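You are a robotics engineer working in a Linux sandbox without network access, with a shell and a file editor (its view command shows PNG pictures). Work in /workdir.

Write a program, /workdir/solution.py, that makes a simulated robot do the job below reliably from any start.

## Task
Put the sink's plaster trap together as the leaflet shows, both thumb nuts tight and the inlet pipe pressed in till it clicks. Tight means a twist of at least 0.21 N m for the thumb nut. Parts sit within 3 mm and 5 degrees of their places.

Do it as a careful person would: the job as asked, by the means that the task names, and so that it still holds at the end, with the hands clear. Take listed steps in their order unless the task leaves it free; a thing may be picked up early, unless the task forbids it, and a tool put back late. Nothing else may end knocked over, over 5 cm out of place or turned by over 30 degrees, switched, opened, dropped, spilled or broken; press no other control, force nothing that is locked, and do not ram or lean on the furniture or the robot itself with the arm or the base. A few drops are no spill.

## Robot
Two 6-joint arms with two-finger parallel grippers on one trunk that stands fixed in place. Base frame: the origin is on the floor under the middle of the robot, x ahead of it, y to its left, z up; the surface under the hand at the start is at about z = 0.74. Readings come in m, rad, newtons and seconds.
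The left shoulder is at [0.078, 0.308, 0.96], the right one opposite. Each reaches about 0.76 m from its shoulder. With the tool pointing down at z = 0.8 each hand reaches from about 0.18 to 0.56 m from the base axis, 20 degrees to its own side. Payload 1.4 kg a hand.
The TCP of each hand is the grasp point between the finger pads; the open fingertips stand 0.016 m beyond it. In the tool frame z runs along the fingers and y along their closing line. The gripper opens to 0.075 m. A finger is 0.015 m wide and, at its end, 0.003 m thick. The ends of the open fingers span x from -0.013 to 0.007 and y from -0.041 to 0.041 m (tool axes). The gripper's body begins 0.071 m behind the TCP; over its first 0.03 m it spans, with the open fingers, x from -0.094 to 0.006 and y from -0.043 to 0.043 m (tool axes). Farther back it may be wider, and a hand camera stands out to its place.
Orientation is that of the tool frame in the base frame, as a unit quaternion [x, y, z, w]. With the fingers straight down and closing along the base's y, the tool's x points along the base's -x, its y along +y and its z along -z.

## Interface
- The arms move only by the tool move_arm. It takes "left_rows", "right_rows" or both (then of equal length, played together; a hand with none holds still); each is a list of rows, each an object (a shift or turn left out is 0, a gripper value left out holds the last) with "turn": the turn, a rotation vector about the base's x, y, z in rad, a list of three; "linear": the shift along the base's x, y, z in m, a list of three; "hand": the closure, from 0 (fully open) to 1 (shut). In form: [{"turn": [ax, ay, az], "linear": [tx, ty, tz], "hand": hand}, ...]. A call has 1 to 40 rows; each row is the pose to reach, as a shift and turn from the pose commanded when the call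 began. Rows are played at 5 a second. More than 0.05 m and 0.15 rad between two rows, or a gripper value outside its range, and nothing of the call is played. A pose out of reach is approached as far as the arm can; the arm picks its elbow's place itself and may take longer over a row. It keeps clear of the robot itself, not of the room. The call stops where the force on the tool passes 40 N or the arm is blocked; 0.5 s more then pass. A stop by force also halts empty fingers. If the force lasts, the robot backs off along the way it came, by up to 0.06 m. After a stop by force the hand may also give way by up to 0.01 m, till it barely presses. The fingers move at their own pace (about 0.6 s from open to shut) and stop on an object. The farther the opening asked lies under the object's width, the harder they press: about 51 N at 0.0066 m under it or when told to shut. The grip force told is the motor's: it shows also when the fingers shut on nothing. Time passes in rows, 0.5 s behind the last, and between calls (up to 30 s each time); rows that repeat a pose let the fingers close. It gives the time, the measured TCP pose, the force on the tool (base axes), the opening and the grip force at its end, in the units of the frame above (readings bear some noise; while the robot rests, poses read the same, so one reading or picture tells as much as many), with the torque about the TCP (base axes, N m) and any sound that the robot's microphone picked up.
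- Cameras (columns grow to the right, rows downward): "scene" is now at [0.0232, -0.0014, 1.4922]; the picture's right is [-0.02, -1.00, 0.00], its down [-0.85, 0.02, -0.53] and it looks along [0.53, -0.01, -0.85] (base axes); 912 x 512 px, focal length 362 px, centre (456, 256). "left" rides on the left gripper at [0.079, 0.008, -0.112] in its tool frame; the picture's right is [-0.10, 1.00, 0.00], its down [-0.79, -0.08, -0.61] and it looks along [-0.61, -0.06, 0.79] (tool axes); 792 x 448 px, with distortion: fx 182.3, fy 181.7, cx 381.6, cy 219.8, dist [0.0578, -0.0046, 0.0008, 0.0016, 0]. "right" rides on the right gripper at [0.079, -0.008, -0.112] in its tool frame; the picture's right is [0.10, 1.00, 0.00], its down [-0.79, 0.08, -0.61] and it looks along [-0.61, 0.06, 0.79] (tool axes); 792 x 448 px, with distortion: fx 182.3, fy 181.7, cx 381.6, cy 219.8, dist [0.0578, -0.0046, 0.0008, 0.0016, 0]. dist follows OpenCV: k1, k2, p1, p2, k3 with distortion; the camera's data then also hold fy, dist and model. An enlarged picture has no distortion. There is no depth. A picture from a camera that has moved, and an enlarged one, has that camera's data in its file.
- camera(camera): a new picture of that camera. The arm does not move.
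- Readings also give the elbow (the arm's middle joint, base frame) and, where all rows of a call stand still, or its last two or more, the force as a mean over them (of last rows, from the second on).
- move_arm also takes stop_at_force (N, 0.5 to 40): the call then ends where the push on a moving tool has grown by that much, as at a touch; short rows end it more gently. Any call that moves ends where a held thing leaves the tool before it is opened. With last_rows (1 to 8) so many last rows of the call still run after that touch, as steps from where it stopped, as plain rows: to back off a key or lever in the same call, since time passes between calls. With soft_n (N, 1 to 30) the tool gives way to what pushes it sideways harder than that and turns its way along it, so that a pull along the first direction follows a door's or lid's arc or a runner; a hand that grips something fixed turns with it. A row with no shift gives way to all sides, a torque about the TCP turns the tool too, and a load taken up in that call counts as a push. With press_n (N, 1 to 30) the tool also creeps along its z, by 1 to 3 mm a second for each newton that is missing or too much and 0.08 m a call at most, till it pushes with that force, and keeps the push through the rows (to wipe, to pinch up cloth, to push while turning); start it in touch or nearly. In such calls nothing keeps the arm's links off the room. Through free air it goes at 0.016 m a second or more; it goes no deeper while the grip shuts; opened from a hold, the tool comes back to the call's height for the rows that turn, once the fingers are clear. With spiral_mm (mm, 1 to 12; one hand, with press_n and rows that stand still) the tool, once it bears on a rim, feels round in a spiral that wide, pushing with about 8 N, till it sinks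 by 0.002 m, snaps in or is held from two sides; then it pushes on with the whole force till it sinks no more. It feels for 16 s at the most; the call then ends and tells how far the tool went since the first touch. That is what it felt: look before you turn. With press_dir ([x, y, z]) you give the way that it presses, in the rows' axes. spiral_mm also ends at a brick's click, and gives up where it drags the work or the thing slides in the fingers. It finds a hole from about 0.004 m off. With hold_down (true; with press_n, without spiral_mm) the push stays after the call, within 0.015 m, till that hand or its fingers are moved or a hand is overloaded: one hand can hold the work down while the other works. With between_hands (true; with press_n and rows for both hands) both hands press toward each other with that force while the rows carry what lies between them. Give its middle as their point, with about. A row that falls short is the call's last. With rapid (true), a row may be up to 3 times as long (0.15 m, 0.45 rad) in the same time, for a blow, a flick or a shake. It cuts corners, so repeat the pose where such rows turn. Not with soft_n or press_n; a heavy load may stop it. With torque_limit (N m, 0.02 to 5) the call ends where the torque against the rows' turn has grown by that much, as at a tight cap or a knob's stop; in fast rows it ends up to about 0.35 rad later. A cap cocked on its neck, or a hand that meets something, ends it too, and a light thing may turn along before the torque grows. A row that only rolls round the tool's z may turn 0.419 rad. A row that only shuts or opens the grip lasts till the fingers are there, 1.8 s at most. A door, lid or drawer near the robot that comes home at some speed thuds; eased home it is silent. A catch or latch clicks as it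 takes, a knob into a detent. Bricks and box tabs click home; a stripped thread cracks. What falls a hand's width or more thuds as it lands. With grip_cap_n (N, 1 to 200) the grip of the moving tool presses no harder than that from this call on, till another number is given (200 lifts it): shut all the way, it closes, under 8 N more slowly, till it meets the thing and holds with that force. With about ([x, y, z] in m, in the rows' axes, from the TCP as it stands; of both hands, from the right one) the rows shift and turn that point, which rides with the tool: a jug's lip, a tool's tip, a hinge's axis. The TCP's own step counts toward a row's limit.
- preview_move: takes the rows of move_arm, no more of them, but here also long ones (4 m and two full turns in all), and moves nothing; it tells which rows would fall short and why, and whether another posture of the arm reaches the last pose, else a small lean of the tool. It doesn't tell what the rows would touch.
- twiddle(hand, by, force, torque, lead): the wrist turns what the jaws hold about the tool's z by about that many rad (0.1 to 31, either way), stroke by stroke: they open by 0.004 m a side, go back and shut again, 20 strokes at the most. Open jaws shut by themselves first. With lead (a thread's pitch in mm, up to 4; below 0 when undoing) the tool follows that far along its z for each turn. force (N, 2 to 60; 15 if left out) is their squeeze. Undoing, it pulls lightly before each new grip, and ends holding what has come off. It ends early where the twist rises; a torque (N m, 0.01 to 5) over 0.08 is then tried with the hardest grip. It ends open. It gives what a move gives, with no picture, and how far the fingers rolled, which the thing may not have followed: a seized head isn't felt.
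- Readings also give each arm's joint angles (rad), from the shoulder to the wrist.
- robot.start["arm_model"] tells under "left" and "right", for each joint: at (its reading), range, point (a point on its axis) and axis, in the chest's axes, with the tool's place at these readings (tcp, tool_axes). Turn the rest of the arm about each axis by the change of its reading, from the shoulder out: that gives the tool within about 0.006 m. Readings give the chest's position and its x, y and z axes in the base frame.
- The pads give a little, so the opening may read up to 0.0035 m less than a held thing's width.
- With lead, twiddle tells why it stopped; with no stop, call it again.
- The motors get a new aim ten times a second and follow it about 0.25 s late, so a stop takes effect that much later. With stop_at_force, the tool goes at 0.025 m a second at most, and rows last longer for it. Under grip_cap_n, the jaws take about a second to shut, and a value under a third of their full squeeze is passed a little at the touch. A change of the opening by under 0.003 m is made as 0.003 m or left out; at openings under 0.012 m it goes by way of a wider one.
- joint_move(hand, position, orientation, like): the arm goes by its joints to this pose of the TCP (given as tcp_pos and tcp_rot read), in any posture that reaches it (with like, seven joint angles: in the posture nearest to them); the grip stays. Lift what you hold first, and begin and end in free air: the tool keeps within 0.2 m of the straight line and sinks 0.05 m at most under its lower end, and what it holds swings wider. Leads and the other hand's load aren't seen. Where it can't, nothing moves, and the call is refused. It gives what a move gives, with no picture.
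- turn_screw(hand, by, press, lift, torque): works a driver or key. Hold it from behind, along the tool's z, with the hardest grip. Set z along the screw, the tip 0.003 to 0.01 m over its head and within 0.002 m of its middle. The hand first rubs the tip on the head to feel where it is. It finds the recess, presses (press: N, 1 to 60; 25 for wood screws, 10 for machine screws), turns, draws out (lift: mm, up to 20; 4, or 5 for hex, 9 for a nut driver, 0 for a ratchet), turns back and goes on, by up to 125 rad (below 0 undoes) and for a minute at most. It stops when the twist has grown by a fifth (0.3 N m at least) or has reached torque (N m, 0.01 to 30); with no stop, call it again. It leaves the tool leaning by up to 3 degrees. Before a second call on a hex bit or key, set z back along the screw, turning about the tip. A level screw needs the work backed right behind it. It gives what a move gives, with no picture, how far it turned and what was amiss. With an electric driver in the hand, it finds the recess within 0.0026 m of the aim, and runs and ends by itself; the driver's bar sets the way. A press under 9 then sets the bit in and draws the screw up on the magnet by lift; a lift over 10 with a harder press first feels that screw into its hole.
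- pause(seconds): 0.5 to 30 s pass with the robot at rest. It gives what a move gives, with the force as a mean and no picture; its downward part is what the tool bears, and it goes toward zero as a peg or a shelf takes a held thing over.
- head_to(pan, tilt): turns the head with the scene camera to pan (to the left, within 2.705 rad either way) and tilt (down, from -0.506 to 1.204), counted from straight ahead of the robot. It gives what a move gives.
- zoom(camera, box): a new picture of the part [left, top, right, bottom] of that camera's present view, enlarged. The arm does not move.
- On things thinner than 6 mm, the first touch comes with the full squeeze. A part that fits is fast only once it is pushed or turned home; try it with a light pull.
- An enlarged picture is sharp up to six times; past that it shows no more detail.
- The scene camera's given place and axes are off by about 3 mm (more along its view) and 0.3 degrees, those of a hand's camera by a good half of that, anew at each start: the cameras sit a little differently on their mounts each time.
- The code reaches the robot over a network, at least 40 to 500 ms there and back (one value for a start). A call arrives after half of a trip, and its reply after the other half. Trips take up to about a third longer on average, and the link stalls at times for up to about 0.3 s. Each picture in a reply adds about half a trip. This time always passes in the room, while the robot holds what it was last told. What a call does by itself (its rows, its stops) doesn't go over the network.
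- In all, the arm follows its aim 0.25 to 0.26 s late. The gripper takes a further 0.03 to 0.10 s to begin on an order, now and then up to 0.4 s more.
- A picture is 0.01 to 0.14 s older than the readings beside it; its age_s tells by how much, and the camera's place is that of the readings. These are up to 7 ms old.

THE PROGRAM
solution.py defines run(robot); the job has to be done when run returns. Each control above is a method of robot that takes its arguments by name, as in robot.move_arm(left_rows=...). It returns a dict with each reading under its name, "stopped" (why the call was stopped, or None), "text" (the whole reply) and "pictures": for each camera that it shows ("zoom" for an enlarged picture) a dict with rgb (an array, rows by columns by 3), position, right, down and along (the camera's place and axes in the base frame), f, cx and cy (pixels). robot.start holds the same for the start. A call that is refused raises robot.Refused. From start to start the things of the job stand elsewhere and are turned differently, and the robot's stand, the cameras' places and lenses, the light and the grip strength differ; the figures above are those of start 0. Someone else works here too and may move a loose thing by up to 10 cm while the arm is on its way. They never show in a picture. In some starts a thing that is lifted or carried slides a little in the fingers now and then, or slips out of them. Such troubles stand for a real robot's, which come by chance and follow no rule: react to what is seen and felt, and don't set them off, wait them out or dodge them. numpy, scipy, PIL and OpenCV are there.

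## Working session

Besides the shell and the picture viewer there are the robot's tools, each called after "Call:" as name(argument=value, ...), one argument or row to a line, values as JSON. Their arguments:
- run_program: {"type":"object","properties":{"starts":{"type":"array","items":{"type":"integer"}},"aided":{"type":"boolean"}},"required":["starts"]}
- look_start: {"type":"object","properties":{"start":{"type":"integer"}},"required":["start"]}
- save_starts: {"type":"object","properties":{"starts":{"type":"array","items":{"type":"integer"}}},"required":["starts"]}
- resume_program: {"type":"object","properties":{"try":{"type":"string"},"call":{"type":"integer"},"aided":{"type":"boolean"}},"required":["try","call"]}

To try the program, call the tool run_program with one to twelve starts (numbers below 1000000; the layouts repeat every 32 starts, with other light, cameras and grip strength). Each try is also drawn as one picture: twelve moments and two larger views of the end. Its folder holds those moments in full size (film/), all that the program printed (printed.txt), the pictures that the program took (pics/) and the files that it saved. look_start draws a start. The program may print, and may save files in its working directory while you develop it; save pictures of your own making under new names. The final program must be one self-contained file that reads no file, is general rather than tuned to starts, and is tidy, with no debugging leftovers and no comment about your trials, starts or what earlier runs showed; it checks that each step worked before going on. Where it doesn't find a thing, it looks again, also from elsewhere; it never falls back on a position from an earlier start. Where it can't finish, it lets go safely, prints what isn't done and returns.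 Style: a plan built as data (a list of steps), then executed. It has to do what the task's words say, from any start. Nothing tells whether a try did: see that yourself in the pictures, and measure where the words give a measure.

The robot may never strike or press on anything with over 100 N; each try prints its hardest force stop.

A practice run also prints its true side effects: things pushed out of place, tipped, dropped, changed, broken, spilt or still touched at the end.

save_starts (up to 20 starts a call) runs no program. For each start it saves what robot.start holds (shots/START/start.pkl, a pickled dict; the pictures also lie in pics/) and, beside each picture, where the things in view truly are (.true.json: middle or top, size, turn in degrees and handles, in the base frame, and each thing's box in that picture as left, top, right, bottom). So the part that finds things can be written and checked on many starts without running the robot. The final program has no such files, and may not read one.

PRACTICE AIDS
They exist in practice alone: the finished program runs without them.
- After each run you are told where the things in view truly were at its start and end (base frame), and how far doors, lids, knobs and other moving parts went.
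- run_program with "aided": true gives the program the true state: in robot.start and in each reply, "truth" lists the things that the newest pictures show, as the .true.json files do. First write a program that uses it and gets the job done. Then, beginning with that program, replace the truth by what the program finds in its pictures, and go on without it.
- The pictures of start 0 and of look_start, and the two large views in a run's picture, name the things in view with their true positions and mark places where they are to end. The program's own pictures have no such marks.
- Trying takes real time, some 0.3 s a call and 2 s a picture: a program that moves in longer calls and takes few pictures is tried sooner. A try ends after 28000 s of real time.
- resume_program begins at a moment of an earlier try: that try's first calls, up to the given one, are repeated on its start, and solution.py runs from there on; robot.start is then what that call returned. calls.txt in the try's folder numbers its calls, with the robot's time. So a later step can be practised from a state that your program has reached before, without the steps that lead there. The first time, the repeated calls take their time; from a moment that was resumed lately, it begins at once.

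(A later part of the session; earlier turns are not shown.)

```bash
cd /workdir; ls; ls src dev; wc -l src/*.py
```

```text
dev
pics
runs
shots
solution.py
src
start0
dev:
__pycache__
b2.py
base.py
build.py
bundle.py
err.py
fake.py
head.py
hooks.py
lg.py
mod0.py
mont.py
rec.py
replay.py
stiff.py
tfind.py
tplan.py
trap.py
tstock.py
vis0.py

src:
a_geometry.py
b_shapes.py
c_vision.py
d_belief.py
e_arm.py
f_world.py
g_plan.py
h_job.py
  152 src/a_geometry.py
  272 src/b_shapes.py
  215 src/c_vision.py
   94 src/d_belief.py
  184 src/e_arm.py
  276 src/f_world.py
  372 src/g_plan.py
  312 src/h_job.py
 1877 total
```

```bash
cd /workdir; cat src/a_geometry.py src/b_shapes.py src/d_belief.py
```

```text
"""Assemble the plaster trap: weirs, strainer basket, lid, thumb nuts and inlet pipe.

Parts are found and measured by fitting their edges to the pictures. Every carry is planned
against a height map of the table, and every fit is aimed by looking at the held part and
its seat in the same pictures. Lengths are in metres unless a name or a docstring says mm.
"""
import re
from dataclasses import dataclass, field
from functools import cache
from itertools import product

import cv2
import numpy as np
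from scipy import ndimage
from scipy.spatial.transform import Rotation

MM = 0.001
DEG = np.pi / 180
TABLE = 0.74
X, Y, Z = np.eye(3)


class Trouble(Exception):
    """A step could not be carried out as planned."""


# ---------------------------------------------------------------- rigid motions

def pose(shift=(0, 0, 0), turn=(0, 0, 0)):
    """Homogeneous transform from a shift and a rotation vector."""
    T = np.eye(4)
    T[:3, :3] = cv2.Rodrigues(np.array(turn, float))[0]
    T[:3, 3] = shift
    return T


def spin(axis, angle):
    """A turn about an axis through the origin, or a stack of them for an array of angles."""
    x, y, z = axis
    K = np.array([[0, -z, y, 0], [z, 0, -x, 0], [-y, x, 0, 0], [0, 0, 0, 0]])
    angle = np.asarray(angle, float)[..., None, None]
    return np.eye(4) + np.sin(angle) * K + (1 - np.cos(angle)) * (K @ K)


def from_axes(x, y, z, origin):
    T = np.eye(4)
    T[:3] = np.column_stack([x, y, z, origin])
    u, _, v = np.linalg.svd(T[:3, :3])
    T[:3, :3] = u @ v
    return T


def inv(T):
    return np.linalg.inv(T)


def twist(x):
    return pose(x[:3], x[3:])


def untwist(T):
    return np.r_[T[:3, 3], Rotation.from_matrix(T[:3, :3]).as_rotvec()]


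def apply(T, points):
    """Transform points by one pose or by a stack of poses."""
    points = np.asarray(points, float)
    shift = T[..., None, :3, 3] if points.ndim > 1 else T[..., :3, 3]
    return points @ np.swapaxes(T[..., :3, :3], -1, -2) + shift


def shifted(T, by):
    T = T.copy()
    T[..., :3, 3] += by
    return T


def gap(A, B):
    """Distance and angle between two poses."""
    x = untwist(inv(A) @ B)
    return np.linalg.norm(x[:3]), np.linalg.norm(x[3:])


def between(A, B, share):
    turn = Rotation.from_matrix(B[:3, :3] @ A[:3, :3].T).as_rotvec()
    T = pose(turn=turn * share) @ A
    T[:3, 3] = A[:3, 3] + share * (B[:3, 3] - A[:3, 3])
    return T


def yaw_of(T):
    return np.arctan2(T[..., 1, 0], T[..., 0, 0])


def tilt_of(T):
    return np.arccos(np.clip(T[..., 2, 2], -1, 1))


def on_table(x, y, yaw=0.0):
    return pose((x, y, TABLE), Z * yaw)


# ---------------------------------------------------------------- arm kinematics

BASE = np.array([0.06, -0.3, 0.96])
SHOULDER, UPPER_ARM, WRIST_LINK = 0.02, 0.264, 0.074
FOREARM, FOREARM_BEND = np.hypot(0.06, 0.245), np.arctan2(0.06, 0.245)
TCP_OFFSET = np.array([0.044, 0.0, 0.1663])
JOINT_MIN = np.array([-2.583, -1.536, 0.035, -1.536, 0.035, -2.059])
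JOINT_MAX = np.array([3.019, 2.059, 3.054, 1.536, 3.107, 2.059])
MIRROR = np.diag([1.0, -1.0, 1.0, 1.0])
SIDES = ("left", "right")


def links(side, q):
    """Poses of the shoulder, elbow, wrist and tool for six joint angles, or for rows of them."""
    q = np.transpose(q)
    shoulder = shifted(spin(Z, q[0]), BASE) @ shifted(spin(Y, q[1]), X * SHOULDER)
    elbow = shoulder @ shifted(spin(Y, q[2]), Z * UPPER_ARM)
    wrist = elbow @ shifted(spin(Y, q[3]), (-0.06, 0, 0.245))
    tool = wrist @ shifted(spin(X, q[4] - np.pi / 2), Z * WRIST_LINK) @ spin(Z, q[5]) @ pose(TCP_OFFSET)
    frames = np.array([shoulder, elbow, wrist, tool])
    return MIRROR @ frames @ MIRROR if side == "left" else frames


def forward(side, q):
    return links(side, q)[3]


def inverse(side, T):
    """Joint angles for a tool pose (or a stack of them) and the length of reach to spare."""
    if side == "left":
        T = MIRROR @ T @ MIRROR
    R = T[..., :3, :3]
    centre = T[..., :3, 3] - R @ TCP_OFFSET - BASE
    heading = np.arctan2(centre[..., 1], centre[..., 0])
    c, s = np.cos(heading), np.sin(heading)
    across = c[..., None] * R[..., 1, :] - s[..., None] * R[..., 0, :]
    pitch = np.arctan2(c * R[..., 0, 2] + s * R[..., 1, 2], R[..., 2, 2])
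    pitch = np.where(pitch < -1, pitch + 2 * np.pi, pitch)
    out = np.hypot(centre[..., 0], centre[..., 1]) - SHOULDER - WRIST_LINK * np.sin(pitch)
    up = centre[..., 2] - WRIST_LINK * np.cos(pitch)
    reach = np.hypot(out, up)
    bend = np.arccos(np.clip(
        (reach ** 2 - UPPER_ARM ** 2 - FOREARM ** 2) / (2 * UPPER_ARM * FOREARM), -1, 1))
    shoulder = np.arctan2(out, up) - np.arctan2(
        FOREARM * np.sin(bend), UPPER_ARM + FOREARM * np.cos(bend))
    elbow = bend + FOREARM_BEND
    q = np.stack([heading, shoulder, elbow, pitch - shoulder - elbow,
                  np.arccos(np.clip(across[..., 2], -1, 1)),
                  np.arctan2(across[..., 0], across[..., 1])], -1)
    return q, UPPER_ARM + FOREARM - reach
# ---------------------------------------------------------------- shapes

ROUND = 24


class Shape:
    """Solids, which hide and obstruct things, and edges, which show in pictures. Built in mm."""

    def __init__(self, step=4, middle=(0, 0, 0), symmetry=1):
        self.step, self.middle = step * MM, np.array(middle) * MM
        self.symmetry = symmetry
        self.boxes, self.tubes, self.lines, self.circles = [], [], [], []
        self.marks = {}
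        self.clouds = {}

    def turn_between(self, A, B):
        """The angle between two poses, leaving out turns that make no difference to the shape."""
        if self.symmetry == ROUND:
            return tilt_of(inv(A) @ B)
        return min(gap(A @ spin(Z, 2 * np.pi * k / self.symmetry), B)[1] for k in range(self.symmetry))

    def line(self, a, b):
        self.lines.append((np.array(a) * MM, np.array(b) * MM))

    def outline(self, *corners):
        for a, b in zip(corners, corners[1:] + corners[:1]):
            self.line(a, b)

    def wire(self, x, y, z):
        for i, j in product((0, 1), repeat=2):
            self.line((x[0], y[i], z[j]), (x[1], y[i], z[j]))
            self.line((x[i], y[0], z[j]), (x[i], y[1], z[j]))
            self.line((x[i], y[j], z[0]), (x[i], y[j], z[1]))

    def box(self, x, y, z, edges=True):
        self.boxes.append(np.sort([x, y, z], 1).T * MM)
        if edges:
            self.wire(x, y, z)

    def circle(self, centre, axis, radius):
        self.circles.append((np.array(centre) * MM, axis, radius * MM))

    def tube(self, foot, axis, length, radius, bore=0.0, rims=(0, 1), mouths=()):
        """A cylinder; rims and mouths name the ends whose outer and inner circles show."""
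        self.tubes.append((np.array(foot) * MM, axis, length * MM, radius * MM, bore * MM))
        for ends, r in ((rims, radius), (mouths, bore)):
            for end in ends:
                self.circle(foot + np.eye(3)[axis] * length * end, axis, r)

    def mark(self, colour, points):
        """Points at which a picture should show the given colour class."""
        self.marks[colour] = np.array(list(points), float) * MM

    def edges(self, eye, step):
        """Points along the edges and outlines that can be seen from eye, with their directions."""
        lines = list(self.lines)
        for foot, axis, length, radius, _ in self.tubes:
            along = np.eye(3)[axis]
            out = (eye - foot) * (1 - along)
            ratio = min(radius / np.linalg.norm(out), 0.999)
            out /= np.linalg.norm(out)
            for side in (-1, 1):
                p = foot + radius * (out * ratio + side * np.cross(along, out) * np.sqrt(1 - ratio ** 2))
                lines.append((p, p + along * length))
        a, b = np.array(lines).transpose(1, 0, 2)
        length = np.linalg.norm(b - a, axis=1)
        count = np.rint(length / step).astype(int)
        which = np.repeat(np.arange(len(a)), count)
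        share = (np.arange(len(which)) - (np.cumsum(count) - count)[which] + 0.5) / count[which]
        points = [a[which] + share[:, None] * (b - a)[which]]
        directions = [((b - a) / length[:, None])[which]]
        for centre, axis, radius in self.circles:
            angle = np.linspace(0, 2 * np.pi, max(8, int(2 * np.pi * radius / step)), endpoint=False)
            radial = np.roll(np.stack([0 * angle, np.cos(angle), np.sin(angle)], 1), axis, 1)
            points.append(centre + radius * radial)
            directions.append(np.cross(np.eye(3)[axis], radial))
        points, directions = np.vstack(points), np.vstack(directions)
        shown = ~self.hides(points, eye)
        return points[shown], directions[shown]

    def hides(self, points, eye):
        """Which of the points the solids hide from eye."""
        ray = eye - points
        far = np.linalg.norm(ray, axis=1)
        ray /= far[:, None]
        ray[np.abs(ray) < 1e-9] = 1e-9
        hidden = np.zeros(len(points), bool)
        if self.boxes:
            a, b = (np.array(self.boxes).transpose(1, 0, 2)[:, :, None] - points) / ray
            inside = (np.minimum(np.maximum(a, b).min(2), far) - np.maximum(np.minimum(a, b).max(2), 0))
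            hidden |= (inside > 0.3 * MM).any(0)
        for foot, axis, length, radius, bore in self.tubes:
            p, flat = points - foot, 1 - np.eye(3)[axis]
            a, b = -p[:, axis] / ray[:, axis], (length - p[:, axis]) / ray[:, axis]
            A, B, C = ray ** 2 @ flat, (ray * p) @ flat, p ** 2 @ flat
            root = np.sqrt(np.maximum(B * B - A * (C - (radius - 0.1 * MM) ** 2), 0))
            enter = np.maximum(np.maximum(np.minimum(a, b), (-B - root) / A), 0)
            leave = np.minimum(np.minimum(np.maximum(a, b), (-B + root) / A), far)
            widest = np.maximum(A * enter ** 2 + 2 * B * enter, A * leave ** 2 + 2 * B * leave) + C
            hidden |= (leave - enter > 0.3 * MM) & (widest > (bore + 0.1 * MM) ** 2)
        return hidden

    def cloud(self, step):
        """Points all over the surface of the solids."""
        if step not in self.clouds:
            def spread(a, b):
                return np.linspace(a, b, int(np.ceil(abs(b - a) / step)) + 1)
            points = []
            for low, high in self.boxes:
                grid = np.array(list(product(*map(spread, low, high))))
                points.append(grid[((grid == low) | (grid == high)).any(1)])
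            for foot, axis, length, radius, bore in self.tubes:
                for r in spread(bore, radius):
                    angle = np.linspace(0, 2 * np.pi, max(8, int(2 * np.pi * r / step)), endpoint=False)
                    for h in spread(0, length):
                        ring = np.stack([h + 0 * angle, r * np.cos(angle), r * np.sin(angle)], 1)
                        points.append(foot + np.roll(ring, axis, 1))
            self.clouds[step] = np.vstack(points)
        return self.clouds[step]


def ring_of(radius, z, count=8, x=0):
    return [(x + radius * np.cos(a), radius * np.sin(a), z)
            for a in np.arange(count) * 2 * np.pi / count]


SLOTS = {"blue": -28, "yellow": 13, "green": 54}
WEIR_HEIGHTS = {"blue": 76, "yellow": 66, "green": 56}
RACK_SLOTS = (-40, 0, 40)
FLOOR, RIM, STUD_TOP, STUD_Y, INLET_X, RACK_FLOOR = 4, 84, 104, 64, -62, 6
LID_THICKNESS, COLLAR_TOP, NUT_HEIGHT = 4, 20, 16


def tank_shape():
    """Origin under the middle of the body, x towards the outlet."""
    s = Shape(5, (0, 0, 60))
    s.wire((-96.7, 96.7), (-51.7, 51.7), (0.3, 83.6))
    s.wire((-93.1, 93.1), (-48.1, 48.1), (FLOOR, 83.6))
    s.box((-96.7, 96.7), (-51.7, 51.7), (0.3, FLOOR), edges=False)
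    for side in (-1, 1):
        s.box((side * 93.1, side * 96.7), (-51.7, 51.7), (0.3, 83.6), edges=False)
        s.box((-96.7, 96.7), (side * 48.1, side * 51.7), (0.3, 83.6), edges=False)
        s.box((-13.6, 13.6), (side * 51.7, side * 75.5), (72.5, 83.5))
        s.tube((0, side * STUD_Y, 83.5), 2, STUD_TOP - 83.5, 2.3, rims=(1,))
        for slot, face in product(SLOTS.values(), (-1, 1)):
            s.box((slot + 3 * face, slot + 7.1 * face), (side * 42.2, side * 48.1), (FLOOR, 76.3))
    s.tube((INLET_X, 0, FLOOR), 2, 9.4, 25.1, 21.5, rims=(1,), mouths=(1,))
    s.tube((96.7, 0, 52), 0, 12.2, 19.8)
    s.tube((108.9, 0, 52), 0, 15, 16, 12.6, mouths=(1,))
    s.outline((-48, -51.7, 25), (48, -51.7, 25), (48, -51.7, 45), (-48, -51.7, 45))
    s.mark("dark", product((-75, -45, -10, 30, 75), (-28, 0, 28), (RIM,)))
    return s


def weir_shape(colour):
    """Origin under the middle, x across the plate."""
    height = WEIR_HEIGHTS[colour]
    s = Shape(3, (0, 0, height / 2), 2)
    s.box((-2.5, 2.5), (-47, 47), (0, height))
    s.mark(colour, product((0,), (-40, -20, 0, 20, 40), (height - 1, height - 10, height - 25)))
    return s


def rack_shape():
    s = Shape(4, (0, 0, 10), 2)
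    for x in ((-56, -43.1), (-36.9, -3.1), (3.1, 36.9), (43.1, 56)):
        s.box(x, (-35.5, 35.5), (0, 21))
    return s


def basket_shape():
    s = Shape(2.5, (0, 0, 38), ROUND)
    s.tube((0, 0, 0), 2, 63, 21, rims=(0,))
    s.tube((0, 0, 63), 2, 13, 24, 18, mouths=(1,))
    s.mark("red", ring_of(21, 75, 12))
    return s


def lid_shape():
    """Origin under the middle, with the axes of the tank that it closes."""
    s = Shape(4, (0, 0, 8))
    s.box((-97, 97), (-52, 52), (0, LID_THICKNESS))
    for side in (-1, 1):
        s.box((-14, 14), (side * 52, side * 76), (0, LID_THICKNESS))
        s.circle((0, side * STUD_Y, LID_THICKNESS), 2, 3.8)
    s.box((-23, 43), (-6.2, 6.2), (LID_THICKNESS, 25.7))
    s.tube((INLET_X, 0, LID_THICKNESS), 2, COLLAR_TOP - LID_THICKNESS, 20.4, 16.5, mouths=(0, 1))
    s.mark("dark", [(x, 0, 16) for x in (-15, 0, 15, 35)] + ring_of(18.5, 14, 4, INLET_X)
           + list(product((-8, 8), (-66, 66), (LID_THICKNESS,))))
    s.mark("pale", product((-80, -35, 35, 80), (-40, 40), (LID_THICKNESS,)))
    return s


def nut_shape():
    s = Shape(1.5, (0, 0, NUT_HEIGHT / 2), ROUND)
    s.tube((0, 0, 0), 2, 4, 8, 3.3, rims=())
    s.tube((0, 0, 4), 2, NUT_HEIGHT - 4, 14, 3.3, mouths=(1,))
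    s.mark("dark", ring_of(9, 10) + [(0, 0, 10)])
    return s


def pipe_shape():
    """Origin in the middle of the narrow end, z towards the wide end."""
    s = Shape(2.5, (0, 0, 29), ROUND)
    s.tube((0, 0, 0), 2, 40, 16, 13.4, mouths=(0,))
    s.tube((0, 0, 40), 2, 18, 21, 17.5, mouths=(1,))
    s.mark("pale", ring_of(8, 22, 4) + ring_of(8, 34, 4))
    return s


LEAFLET_LEAN = 28.5 * DEG


def leaflet_shape():
    """Origin in the middle of the lower edge, x along it, z up the leaning board."""
    s = Shape(12, (0, 0, 150))
    s.box((-210, 210), (0, 45), (0, 298), edges=False)
    s.outline((-210, 0, 0), (210, 0, 0), (210, 0, 298), (-210, 0, 298))
    for x in (-201, -101, 0, 101, 201):
        s.line((x, 0, 8), (x, 0, 270))
    for z in (8, 140, 270):
        s.line((-201, 0, z), (201, 0, z))
    s.mark("pale", product((-190, -110, -90, -10, 10, 90, 110, 190), (0,), (16, 148)))
    return s


FINGER_STATIONS = ((16, -10, 5, 3), (6, -14, 7, 4), (-8, -26, 7, 8), (-25, -44, 7, 15),
                   (-42, -64, 7, 22), (-60, -92, 7, 28))


@cache
def hand_shape(opening, with_camera):
    """The gripper at an opening in mm, as blocks in the tool frame."""
    s, half = Shape(), opening / 2
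    for side in (-1, 1):
        for (z1, *_), (z0, back, front, thick) in zip(FINGER_STATIONS, FINGER_STATIONS[1:]):
            s.box((back, front), (side * (half - 0.5), side * (half + thick)), (z0, z1 + 1), False)
    s.box((-94, 10), (-half - 30, half + 30), (-75, -58), False)
    s.box((-94, 10), (-45, 45), (-101, -75), False)
    s.box((-78, -10), (-34, 34), (-275, -101), False)
    if with_camera:
        s.box((-10, 75), (-14, 14), (-136, -116), False)
        s.box((68, 112), (-24, 24), (-146, -104), False)
    return s


def link_shape(x, z):
    s = Shape()
    s.box(x, (-36, 36), z, False)
    return s


LINK_SHAPES = (link_shape((-36, 36), (0, 300)), link_shape((-90, 30), (-30, 260)),
               link_shape((-36, 36), (-30, 100)))


@cache
def finger_points(opening):
    """Points on the fingers at an opening in mm, close enough to feel out narrow gaps."""
    stations = np.array(FINGER_STATIONS, float)[::-1]
    points = []
    for z in (16, 10, 3, -5, -14, -24, -35, -47):
        back, front, thick = (np.interp(z, stations[:, 0], column) for column in stations.T[1:])
        for x in np.linspace(back, front, int((front - back) / 8) + 2):
            points += [(x, side * (opening / 2 + out), z) for side in (-1, 1) for out in (0, thick)]
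    return np.array(points) * MM


@cache
def palm_points(opening):
    points = hand_shape(opening, True).cloud(22 * MM)
    return points[points[:, 2] < -55 * MM]
# ---------------------------------------------------------------- what is known

def spread(shift, turn):
    """Standard deviations of a twist, from mm and degrees."""
    return np.r_[np.ones(3) * shift * MM, np.ones(3) * turn * DEG]


class Belief:
    """One Gaussian over blocks of six errors each: of cameras, of joints and of the parts' poses."""

    def __init__(self):
        self.slices, self.mean, self.covariance = {}, np.zeros(0), np.zeros((0, 0))

    def __getitem__(self, name):
        return self.mean[self.slices[name]]

    def forget(self, name, deviations, keep=0.0):
        """Let a block fall back, wholly or in part, to zero with the given deviations."""
        if name not in self.slices:
            self.slices[name] = slice(len(self.mean), len(self.mean) + 6)
            self.mean, self.covariance = np.pad(self.mean, (0, 6)), np.pad(self.covariance, (0, 6))
        block = self.slices[name]
        self.mean[block] *= keep
        self.covariance[block] *= keep
        self.covariance[:, block] *= keep
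        self.doubt(name, deviations * np.sqrt(1 - keep ** 2))

    def doubt(self, name, deviations):
        block = self.slices[name]
        self.covariance[block, block] += np.diag(np.square(deviations))

    def jacobian(self, predict, names):
        """How the pose that predict() returns is twisted by the errors of the named blocks."""
        back, H = inv(predict()), np.zeros((6, len(self.mean)))
        for name, k in product(names, range(6)):
            i = self.slices[name].start + k
            self.mean[i] += 1e-6
            D = (back @ predict()) / 1e-6
            self.mean[i] -= 1e-6
            H[:, i] = D[0, 3], D[1, 3], D[2, 3], D[2, 1], D[0, 2], D[1, 0]
        return H

    def uncertainty(self, predict, names):
        H = self.jacobian(predict, names)
        return H @ self.covariance @ H.T

    def learn(self, predict, names, fit):
        """Iterated Kalman update with a fit of the pose that predict() returns."""
        before = self.mean.copy()
        for _ in range(3):
            H = self.jacobian(predict, names)
            gain = self.covariance @ H.T @ inv(fit.information @ H @ self.covariance @ H.T + np.eye(6))
            miss = H @ (self.mean - before) - untwist(inv(fit.C) @ predict())
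            self.mean = before + gain @ (fit.information @ miss + fit.pull)
        self.covariance -= gain @ fit.information @ H @ self.covariance
        self.covariance = (self.covariance + self.covariance.T) / 2


class Part:
    """A thing with a pose on the table (parent None), in a hand or on another part."""

    def __init__(self, belief, name, shape, rests):
        self.belief, self.name, self.shape, self.rests = belief, name, shape, rests
        self.parent = self.local = self.pivot = None

    def put(self, T, deviations, parent=None, pivot=None):
        """Start anew from a pose; its errors are along the parent's axes and about the pivot."""
        self.parent = parent
        self.local = T if parent is None else inv(parent.pose()) @ T
        self.pivot = apply(self.local, self.shape.middle) if pivot is None else pivot
        self.belief.forget(self.name, deviations)

    def lose(self):
        self.parent = self.local = None

    def root(self):
        """The part on which this one sits, or else itself."""
        return self.parent if isinstance(self.parent, Part) else self

    def known(self):
        return self.root().local is not None

    def relative(self):
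        error = self.belief[self.name]
        return pose(self.pivot + error[:3], error[3:]) @ shifted(self.local, -self.pivot)

    def pose(self):
        return self.relative() if self.parent is None else self.parent.pose() @ self.relative()

    def middle(self):
        return apply(self.pose(), self.shape.middle)

    def blocks(self):
        return [self.name] + ([] if self.parent is None else self.parent.blocks())
```

```bash
cd /workdir; cat src/e_arm.py src/f_world.py
```

```text
# ---------------------------------------------------------------- arms

FULL_OPENING = 0.075
STIFFNESS = np.array([80.0, 80.0, 80.0, 10.0, 10.0, 10.0])
FRICTION = np.array([0.18, 0.75, 0.55, 0.3, 0.28, 0.33]) * DEG
SHAKE = np.array([0.5, 1.5, -1.2, 0.8, 0.6, 0.7]) * DEG
PLAY = np.full(6, 0.2 * DEG)
PARK = np.array([-0.9, -0.2, 1.75, 1.42, np.pi / 2, 0.0])


def tucked(q):
    """The parking posture, turned to where the arm points at q."""
    return np.r_[q[0], PARK[1:]]


class Arm:
    """One arm. Joint angles are true ones: the readings plus the offsets that the cameras found."""

    def __init__(self, world, side):
        self.world, self.side, self.belief = world, side, world.belief
        self.belief.forget(side + " joints", np.full(6, 2 * DEG))
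        self.belief.forget(side + " play", PLAY)
        self.belief.forget(side + " camera", spread(2, 0.25))
        self.read_joints = np.zeros(6)
        self.read(world.robot.start)
        self.lead = np.stack([np.zeros(6), FRICTION], 1)
        self.lead_covariance = np.tile(np.diag([0.1, 0.04]) * DEG ** 2, (6, 1, 1))
        self.resume()
        self.held = None

    def read(self, reply):
        self.reported = pose(reply[self.side + "_tcp_pos"],
                             Rotation.from_quat(reply[self.side + "_tcp_rot"]).as_rotvec())
        self.opening = reply[self.side + "_grip_width"]
        joints = inverse(self.side, self.reported)[0]
        moved = np.linalg.norm(joints - self.read_joints)
        if moved > 0.006:
            self.belief.forget(self.side + " play", PLAY, 0.9 * np.exp(-moved / 0.5))
        self.read_joints = joints

    def offsets(self):
        return self.belief[self.side + " joints"] + self.belief[self.side + " play"]

    def joints(self):
        return self.read_joints + self.offsets()

    def links(self, q):
        return twist(self.belief["base"]) @ links(self.side, q)

    def pose(self):
        return self.links(self.joints())[3]

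    def target(self):
        """The tool's pose that was last aimed at."""
        return self.links(self.aim + self.offsets())[3]

    def roll(self):
        """The last joint's angle in degrees, clockwise as seen from behind the tool."""
        return self.joints()[5] / DEG * (1 if self.side == "right" else -1)

    def blocks(self):
        return ["base", self.side + " joints", self.side + " play"]

    def reach(self, T):
        """Joint angles for tool poses, the reach to spare and the room left to the joints' ends."""
        q, spare = inverse(self.side, inv(twist(self.belief["base"])) @ T)
        read = q - self.offsets()
        return q, spare, np.minimum(read - JOINT_MIN, JOINT_MAX - read).min(-1)

    def solve(self, T):
        q, spare, room = self.reach(T)
        if spare < 1 * MM or room < 0.01:
            raise Trouble(f"the {self.side} arm does not reach the place")
        return q

    def resume(self):
        """Go on from where the arm is, after the robot has changed its own command."""
        self.commanded, self.aim, self.heading = self.reported, self.read_joints, np.zeros(6)
        self.lead[:, 0] = 0
        self.lead_covariance[:, 0, 0] += (0.5 * DEG) ** 2

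    def play(self, poses, opening=None, **options):
        """Send poses, as the robot reads them, in as many rows and calls as they need."""
        rows = [self.commanded]
        for T in poses:
            last = rows[-1]
            count = int(max(np.divide(gap(last, T), (0.045, 0.14)))) + 1
            rows += [between(last, T, (k + 1) / count) for k in range(count)]
        hand = {} if opening is None else {"hand": float(np.clip(1 - opening / FULL_OPENING, 0, 1))}
        for first in range(1, len(rows), 40):
            batch, start = rows[first:first + 40], self.commanded
            turns = Rotation.from_matrix(np.array(batch)[:, :3, :3] @ start[:3, :3].T).as_rotvec()
            reply = self.world.call("move_arm", **options, **{self.side + "_rows": [
                {"linear": (T - start)[:3, 3].tolist(), "turn": turn.tolist(), **hand}
                for T, turn in zip(batch, turns)]})
            self.commanded = batch[-1]
            if "out of reach" in reply["text"]:
                reply["stopped"] = reply["stopped"] or "out of reach"
            if reply["stopped"]:
                self.resume()
                break
        return reply

    def grip(self, opening, **options):
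        return self.play([self.commanded], opening, **options)

    def command(self, aim, heading):
        q = aim + self.lead[:, 0] + self.lead[:, 1] * heading
        return forward(self.side, np.clip(q, JOINT_MIN + 0.015, JOINT_MAX - 0.015))

    def behind(self):
        return inverse(self.side, self.commanded)[0] - self.read_joints

    def learn_lead(self, joints):
        """Correct the sag and the friction of some joints from how far they stayed behind."""
        behind = self.behind()
        for j in np.flatnonzero(joints):
            h = np.array([1, self.heading[j]])
            P = self.lead_covariance[j] + np.diag([0.08, 0.04]) ** 2 * DEG ** 2
            gain = P @ h / (h @ P @ h + (0.2 * DEG) ** 2)
            self.lead[j] += gain * np.clip(behind[j] - h @ self.lead[j], -DEG, DEG)
            self.lead_covariance[j] = P - np.outer(gain, h @ P)
        self.lead[:, 0] = np.clip(self.lead[:, 0], -2.5 * DEG, 2.5 * DEG)
        self.lead[:, 1] = np.clip(self.lead[:, 1], 0.4 * FRICTION, 2 * FRICTION)

    def follow(self, path, free=True, strains=0.0, **options):
        """Pass through joint angles, one a row, leading each joint by what friction holds it back."""
        poses, before, path = [], self.read_joints, np.array(path) - self.offsets()
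        for aim, strained in zip(path, path + strains):
            self.heading = np.clip(self.heading + (aim - self.aim) / (0.15 * DEG), -1, 1)
            self.aim = aim
            poses.append(self.command(strained, self.heading))
        reply = self.play(poses, **options)
        if free:
            if reply["stopped"] or np.abs(self.aim - self.read_joints).max() > 3.5 * DEG:
                raise Trouble(f"the {self.side} arm was held up on its way")
            self.learn_lead((np.abs(self.heading) == 1) & (np.abs(self.aim - before) > DEG))
        return reply

    def go(self, waypoints, **options):
        """Move through joint angles, easing into each of them."""
        path = [self.aim + self.offsets()]
        for q in waypoints:
            start = path[-1]
            travel = np.divide(gap(forward(self.side, start), forward(self.side, q)), (0.04, 0.13))
            path += [start + (q - start) * share for share in eased(max(*travel, np.abs(q - start).max() / 0.13))]
        return self.follow(path[1:], **options)

    def slide(self, T, pace=0.015, **options):
        """Move the tool in a straight line to T, by at most pace a row."""
        start = self.target()
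        shares = eased(max(np.divide(gap(start, T), (pace, 5 * pace))))
        return self.follow([self.solve(between(start, T, share)) for share in shares], **options)

    def strain(self, q, point):
        """How far the joints give for each newton with which the tool bears down on a point."""
        T, moved = self.links(q)[3], self.links(q + 1e-6 * np.eye(6))[3]
        return (point[2] - apply(moved @ inv(T), point)[:, 2]) / 1e-6 / STIFFNESS

    def bear(self, poses, forces, point):
        """Pass through poses while bearing straight down on a point with the given forces."""
        path = [self.solve(T) for T in poses]
        strains = np.array([self.strain(q, point) for q in path]) * np.reshape(forces, (-1, 1))
        return self.follow(path, False, strains)

    def shake(self, poses, strength):
        """Pass through poses with the joints shaken to and fro, so that friction cannot hold them off."""
        rows = []
        for k, T in enumerate(poses):
            self.aim = self.solve(T) - self.offsets()
            rows.append(self.command(self.aim + SHAKE * strength * (-1) ** k, 0))
        self.heading = np.zeros(6)
        return self.play(rows + [self.command(self.aim, 0)])

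    def roll_torque(self, reply):
        """The torque against a clockwise roll: the mean of its reading and of what the last joint's lag tells."""
        lag = abs(self.behind()[5] - self.lead[5, 0]) - FRICTION[5]
        return (reply[self.side + "_torque"][2] + STIFFNESS[5] * lag) / 2


def eased(steps):
    """Shares of a move that begins and ends slowly, and is no faster than one of so many even steps."""
    share = np.linspace(0, 1, int(1.5 * steps) + 3)[1:]
    return share ** 2 * (3 - 2 * share)
# ---------------------------------------------------------------- the room

WORK_AREA = ((0.17, -0.45), (0.85, 0.4))
MIDDLE = on_table(0.45, 0)
SEEN, FOUND = 0.25, 0.33


def turned(rest, step, upto=360):
    return [spin(Z, angle * DEG) @ rest for angle in np.arange(0, upto, step)]


def lying(shape, tilt):
    """The pose of a shape that lies over the table's origin, with its z tilted that far towards x."""
    T = spin(Y, tilt)
    T = shifted(T, -apply(T, shape.middle) * (1, 1, 0))
    return shifted(T, -Z * apply(T, shape.cloud(MM * 2))[:, 2].min())


def loose(shift, turn):
    """Deviations of a thing on the table that may be off by so many mm and degrees."""
    return spread((shift, shift, 0.2), (0.1, 0.1, turn))


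def gripped(shift, turn):
    """Deviations of a thing between the pads, which leave it free only in their plane."""
    return spread((shift, 0.5, shift), (1, turn, 1))


class World:
    """The robot, and all that its cameras have told about itself and the things before it.

    Places are those that the scene camera sees, once it has been levelled on the table.
    """

    def __init__(self, robot):
        self.robot, self.belief = robot, Belief()
        self.belief.forget("scene camera", spread((0, 0, 6), (0.35, 0.35, 0)))
        self.belief.forget("base", spread((8, 8, 1), (0.02, 0.02, 0.3)))
        self.arms = {side: Arm(self, side) for side in SIDES}
        self.lenses = {name: {**picture, "rgb": None, "size": np.array(picture["rgb"].shape[1::-1])}
                       for name, picture in robot.start["pictures"].items()}
        self.mounts = {name: View(name, picture).reported for name, picture in robot.start["pictures"].items()}
        for side, arm in self.arms.items():
            self.mounts[side] = inv(arm.reported) @ self.mounts[side]
        self.parts, self.sounds = [], []
        self.table = self.clutter = None

        upright = np.eye(4)
        self.tank = self.add("tank", tank_shape(), turned(upright, 5))
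        self.lid = self.add("lid", lid_shape(), turned(upright, 5))
        self.weirs = [self.add(colour + " weir", weir_shape(colour), turned(pose(Z * RACK_FLOOR * MM), 6, 180))
                      for colour in SLOTS]
        self.basket = self.add("basket", basket_shape(), [upright] + turned(lying(basket_shape(), 87 * DEG), 12))
        self.nuts = [self.add(name, nut_shape(), [upright]) for name in ("first nut", "second nut")]
        self.pipe = self.add("pipe", pipe_shape(), [upright, lying(pipe_shape(), np.pi)]
                             + turned(lying(pipe_shape(), 83 * DEG), 12))
        self.loose_parts = list(self.parts)
        self.rack = self.add("rack", rack_shape(), [])
        self.leaflet = self.add("leaflet", leaflet_shape(), [])

    def add(self, name, shape, rests):
        self.parts.append(Part(self.belief, name, shape, np.array(rests)))
        return self.parts[-1]

    def known(self, but=()):
        return [part for part in self.parts if part.known() and part not in but]

    def call(self, name, **arguments):
        reply = getattr(self.robot, name)(**arguments)
        self.sounds += re.findall("[a-z]+", str(reply.get("heard") or ""))
        if "t" in reply:
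            for arm in self.arms.values():
                arm.read(reply)
        return reply

    # ---- pictures

    def camera_pose(self, camera, reported):
        error = twist(self.belief[camera + " camera"])
        if camera in self.arms:
            arm = self.arms[camera]
            return arm.pose() @ inv(arm.reported) @ reported @ error
        return MIDDLE @ error @ inv(MIDDLE) @ reported

    def turn_head(self, pan, tilt):
        self.call("head_to", pan=pan, tilt=tilt)
        self.mounts["scene"] = self.wide_view().reported

    def wide_view(self):
        return View("scene", self.call("camera", camera="scene")["pictures"]["scene"])

    def picture(self, camera, points, margin=0.012):
        """An enlarged picture of the points and a margin round them."""
        lens, mount = self.lenses[camera], self.mounts[camera]
        T = self.camera_pose(camera, self.arms[camera].reported @ mount if camera in self.arms else mount)
        p = apply(inv(T), points)
        rays = np.clip(p[:, :2] / np.maximum(p[:, 2:], 0.03), -2, 2)
        rays *= 1 + lens.get("dist", [0])[0] * (rays ** 2).sum(1, keepdims=True)
        pixels = np.clip(rays * lens["f"] + (lens["cx"], lens["cy"]), 0, lens["size"])
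        extent = np.ptp(pixels, axis=0) + 2 * margin * lens["f"] / max(p[:, 2].mean(), 0.05)
        half = lens["size"] / 2 * np.clip((extent / lens["size"]).max(), 1 / 6, 0.8)
        middle = np.clip((pixels.min(0) + pixels.max(0)) / 2, half, lens["size"] - half)
        box = np.r_[middle - half, middle + half].round(1).tolist()
        return View(camera, self.call("zoom", camera=camera, box=box)["pictures"]["zoom"])

    def hider(self, view, but=()):
        """A test of which points, given in the camera's frame, lie behind known things or the arms."""
        solids = [(part.shape, part.pose()) for part in self.known(but)]
        for side, arm in self.arms.items():
            *frames, tool = arm.links(arm.joints())
            solids.append((hand_shape(round(arm.opening / MM), side != view.camera), tool))
            solids += [] if side == view.camera else zip(LINK_SHAPES, frames)
        camera = self.camera_pose(view.camera, view.reported)
        solids = [(shape, inv(T) @ camera) for shape, T in solids]
        return lambda points: np.any([shape.hides(apply(T, points), T[:3, 3]) for shape, T in solids], 0)

    def prediction(self, view, part):
        """The part's pose before the camera as a function of the belief, and the blocks it depends on."""
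        names = [view.camera + " camera"] + part.blocks()
        names += self.arms[view.camera].blocks() if view.camera in self.arms else []
        return lambda: inv(self.camera_pose(view.camera, view.reported)) @ part.pose(), list(dict.fromkeys(names))

    def fit(self, view, part):
        predict, names = self.prediction(view, part)
        covariance = 1.5 * self.belief.uncertainty(predict, names) + np.diag(spread(0.3, 0.15) ** 2)
        return fit_edges(view, part.shape, predict(), covariance, self.hider(view, [part]))

    def measure(self, view, part):
        """Learn from the part's edges in a picture, allowing that it has moved a little.
        True if it shows, False if it does not, None if its place is hidden."""
        fit = self.fit(view, part)
        if fit is None or fit.shown < 0.2:
            return None
        root, kept = part.root(), self.belief.covariance
        for width in (1, 2.5) if part is not self.rack else ():
            if fit.support > (0.5 if width == 1 else FOUND):
                break
            self.belief.covariance = kept.copy()
            self.belief.doubt(root.name, width * (gripped(4, 6) if root.parent else loose(5, 4)))
            wider = self.fit(view, part)
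            if wider and wider.shown > 0.2 and wider.support > max(SEEN, fit.support) + 0.06 * width:
                fit, kept = wider, self.belief.covariance
        self.belief.covariance = kept
        if fit.support > SEEN:
            self.belief.learn(*self.prediction(view, part), fit)
        return bool(fit.support > SEEN)

    def look(self, camera, parts, points=None, margin=0.012):
        """Measure parts in one picture of them, or of the given points; returns those that show."""
        if points is None:
            points = np.vstack([apply(part.pose(), part.shape.cloud(0.02)) for part in parts])
        view = self.picture(camera, points, margin)
        return [part for part in parts if self.measure(view, part)]

    # ---- finding things

    def overview(self):
        (near, right), (far, left) = WORK_AREA
        return self.picture("scene", np.array(list(product((near, far), (right, left), (TABLE,)))))

    def explained(self, view, part, T):
        """Whether known things stand where the part would be at T, or would hide it."""
        marks = apply(inv(self.camera_pose(view.camera, view.reported)) @ T, np.vstack(list(part.shape.marks.values())))
        foot = apply(T, part.shape.middle) * (1, 1, 0) + Z * (TABLE + MM)
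        others = [(other.shape, inv(other.pose())) for other in self.known([self.rack])]
        return self.hider(view)(marks).mean() > 0.85 or any(
            shape.hides(apply(back, [foot]), apply(back, foot + Z))[0] for shape, back in others)

    def face(self, part):
        """What shows of a part: of the closed tank, that is the lid."""
        return self.lid if self.lid.parent is part else part

    def adopt(self, view, part, T, fit):
        """Take a part to be where a fit has shown it."""
        part.put(T, loose(30, 20))
        self.belief.learn(*self.prediction(view, self.face(part)), fit)

    def find(self, search, part):
        """Try the likeliest poses in close pictures and keep the best, if any bears out."""
        part.lose()
        face, best = self.face(part), None
        offset = np.eye(4) if face is part else face.relative()
        candidates = [(score, T) for score, T in search.candidates(face.shape, part.rests @ offset, 14)
                      if not self.explained(search.view, face, T)][:4]
        for score, T in candidates:
            if best and (score < 0.7 * candidates[0][0] or (best[2].support > 0.48 and part.shape.symmetry > 1)):
                break
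            part.put(T @ inv(offset), loose(search.cell / MM, 4))
            view = self.picture(search.view.camera, apply(T, face.shape.cloud(0.02)), 0.02)
            fit = self.fit(view, face)
            if fit and fit.shown > 0.25 and fit.support > (best[2].support if best else FOUND):
                best = view, part.pose(), fit
        part.lose()
        if best:
            self.adopt(best[0], part, *best[1:])

    def search(self, view, region=WORK_AREA, cell=3 * MM):
        return Search(view, self.camera_pose(view.camera, view.reported), region, cell)

    def find_fixtures(self, wide_view):
        """The rack is where the weirs stand in it, and the leaflet stands behind the tank."""
        weirs = [weir for weir in self.weirs if weir.known()]
        T = on_table(*np.mean([weir.middle() for weir in weirs], 0)[:2], yaw_of(weirs[0].pose()))
        self.rack.put(T, loose(3, 1))
        view = self.picture("scene", apply(T, self.rack.shape.cloud(0.02)), 0.05)
        fit = self.fit(view, self.rack)
        if fit and fit.support > SEEN:
            self.adopt(view, self.rack, T, fit)
        behind = apply(self.tank.pose(), Y * 0.16)[:2]
        self.leaflet.rests = np.array([spin(Z, yaw_of(self.tank.pose()) + turn * DEG) @ spin(X, -LEAFLET_LEAN)
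                                       for turn in range(-27, 28, 3)])
        self.find(self.search(wide_view, (behind - 0.135, behind + 0.135), 6 * MM), self.leaflet)

    def locate(self, view, parts):
        """Check loose parts in a picture, and search it for those that are not where they were."""
        missing = [part for part in parts if not part.known() or self.measure(view, self.face(part)) is False]
        for part in missing:
            part.lose()
        search = missing and self.search(view)
        for part in missing:
            self.find(search, part)

    def find_table(self, view):
        """The table top: a rectangle square to the rack, grown from round the parts till it meets an edge."""
        frame = on_table(0, 0, yaw_of(self.rack.pose()))
        feet = apply(inv(frame), np.vstack([apply(part.pose(), part.shape.cloud(0.02)) for part in self.known()]))
        feet = feet[feet[:, 2] < 0.02, :2]
        bounds = np.array([feet.min(0), feet.max(0)])
        image, C = view.balanced(), inv(self.camera_pose(view.camera, view.reported)) @ frame
        grown = bounds.copy()
        for end, axis in product((0, 1), repeat=2):
            out = bounds[end, axis] + np.arange(-0.014, 0.15, 0.002) * (2 * end - 1)
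            points = np.zeros((len(out), 120, 3))
            points[..., axis], points[..., 1 - axis] = out[:, None], np.linspace(*bounds[:, 1 - axis], 120)
            pixels = view.pixels(C, points).astype(np.float32)
            colours = cv2.remap(image, pixels, None, cv2.INTER_LINEAR, borderMode=cv2.BORDER_REPLICATE)
            step = np.percentile(np.abs(colours[3:] - colours[:-3]).max(2), 40, axis=1)
            unseen = view.shows(pixels[3:]).mean(1) < 0.5
            grown[end, axis] = out[np.append((step > 0.03) | unseen, True).argmax()]
        self.table = frame, grown

    def on_top(self, points, margin=0.0):
        frame, (low, high) = self.table
        p = apply(inv(frame), points)[..., :2]
        return ((p > low + margin) & (p < high - margin)).all(-1)

    def find_clutter(self, view):
        """Spots of the table on which the picture shows something that is not a known part."""
        grid = np.stack(np.meshgrid(*(np.arange(low, high, 4 * MM) for low, high in zip(*WORK_AREA)),
                                    TABLE, indexing="ij"), -1)[:, :, 0]
        image = view.balanced()
        odd = (np.ptp(image, axis=2) > 0.2) | (image.max(2) < 0.35) | (view.slopes()[0] > 0.8)
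        C = inv(self.camera_pose(view.camera, view.reported))
        odd = cv2.remap(cv2.blur(odd.astype(np.float32), (4, 4)), view.pixels(C, grid).astype(np.float32),
                        None, cv2.INTER_LINEAR) > 0.5
        odd &= self.on_top(grid, 0.012)
        near = ndimage.binary_dilation(odd, iterations=3)
        known = np.zeros_like(odd)
        known[near] = self.hider(view)(apply(C, grid[near]))
        self.clutter = grid[ndimage.binary_opening(odd & ~ndimage.binary_dilation(known, iterations=3), np.ones((2, 2)))]

    def take_stock(self):
        """With the arms out of the way, bring the places of all loose things up to date."""
        view = self.overview()
        parts = [part for part in self.loose_parts if part.parent is None]
        if self.table is None:
            self.locate(view, [self.tank])
            self.locate(view, self.weirs)
            if not self.tank.known() or not any(weir.known() for weir in self.weirs):
                raise Trouble("the tank or the weirs are not to be seen")
            self.find_fixtures(self.wide_view())
            parts = [part for part in parts if not part.known()]
        self.locate(view, parts)
        if self.table is None:
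            self.find_table(view)
        self.find_clutter(view)
```

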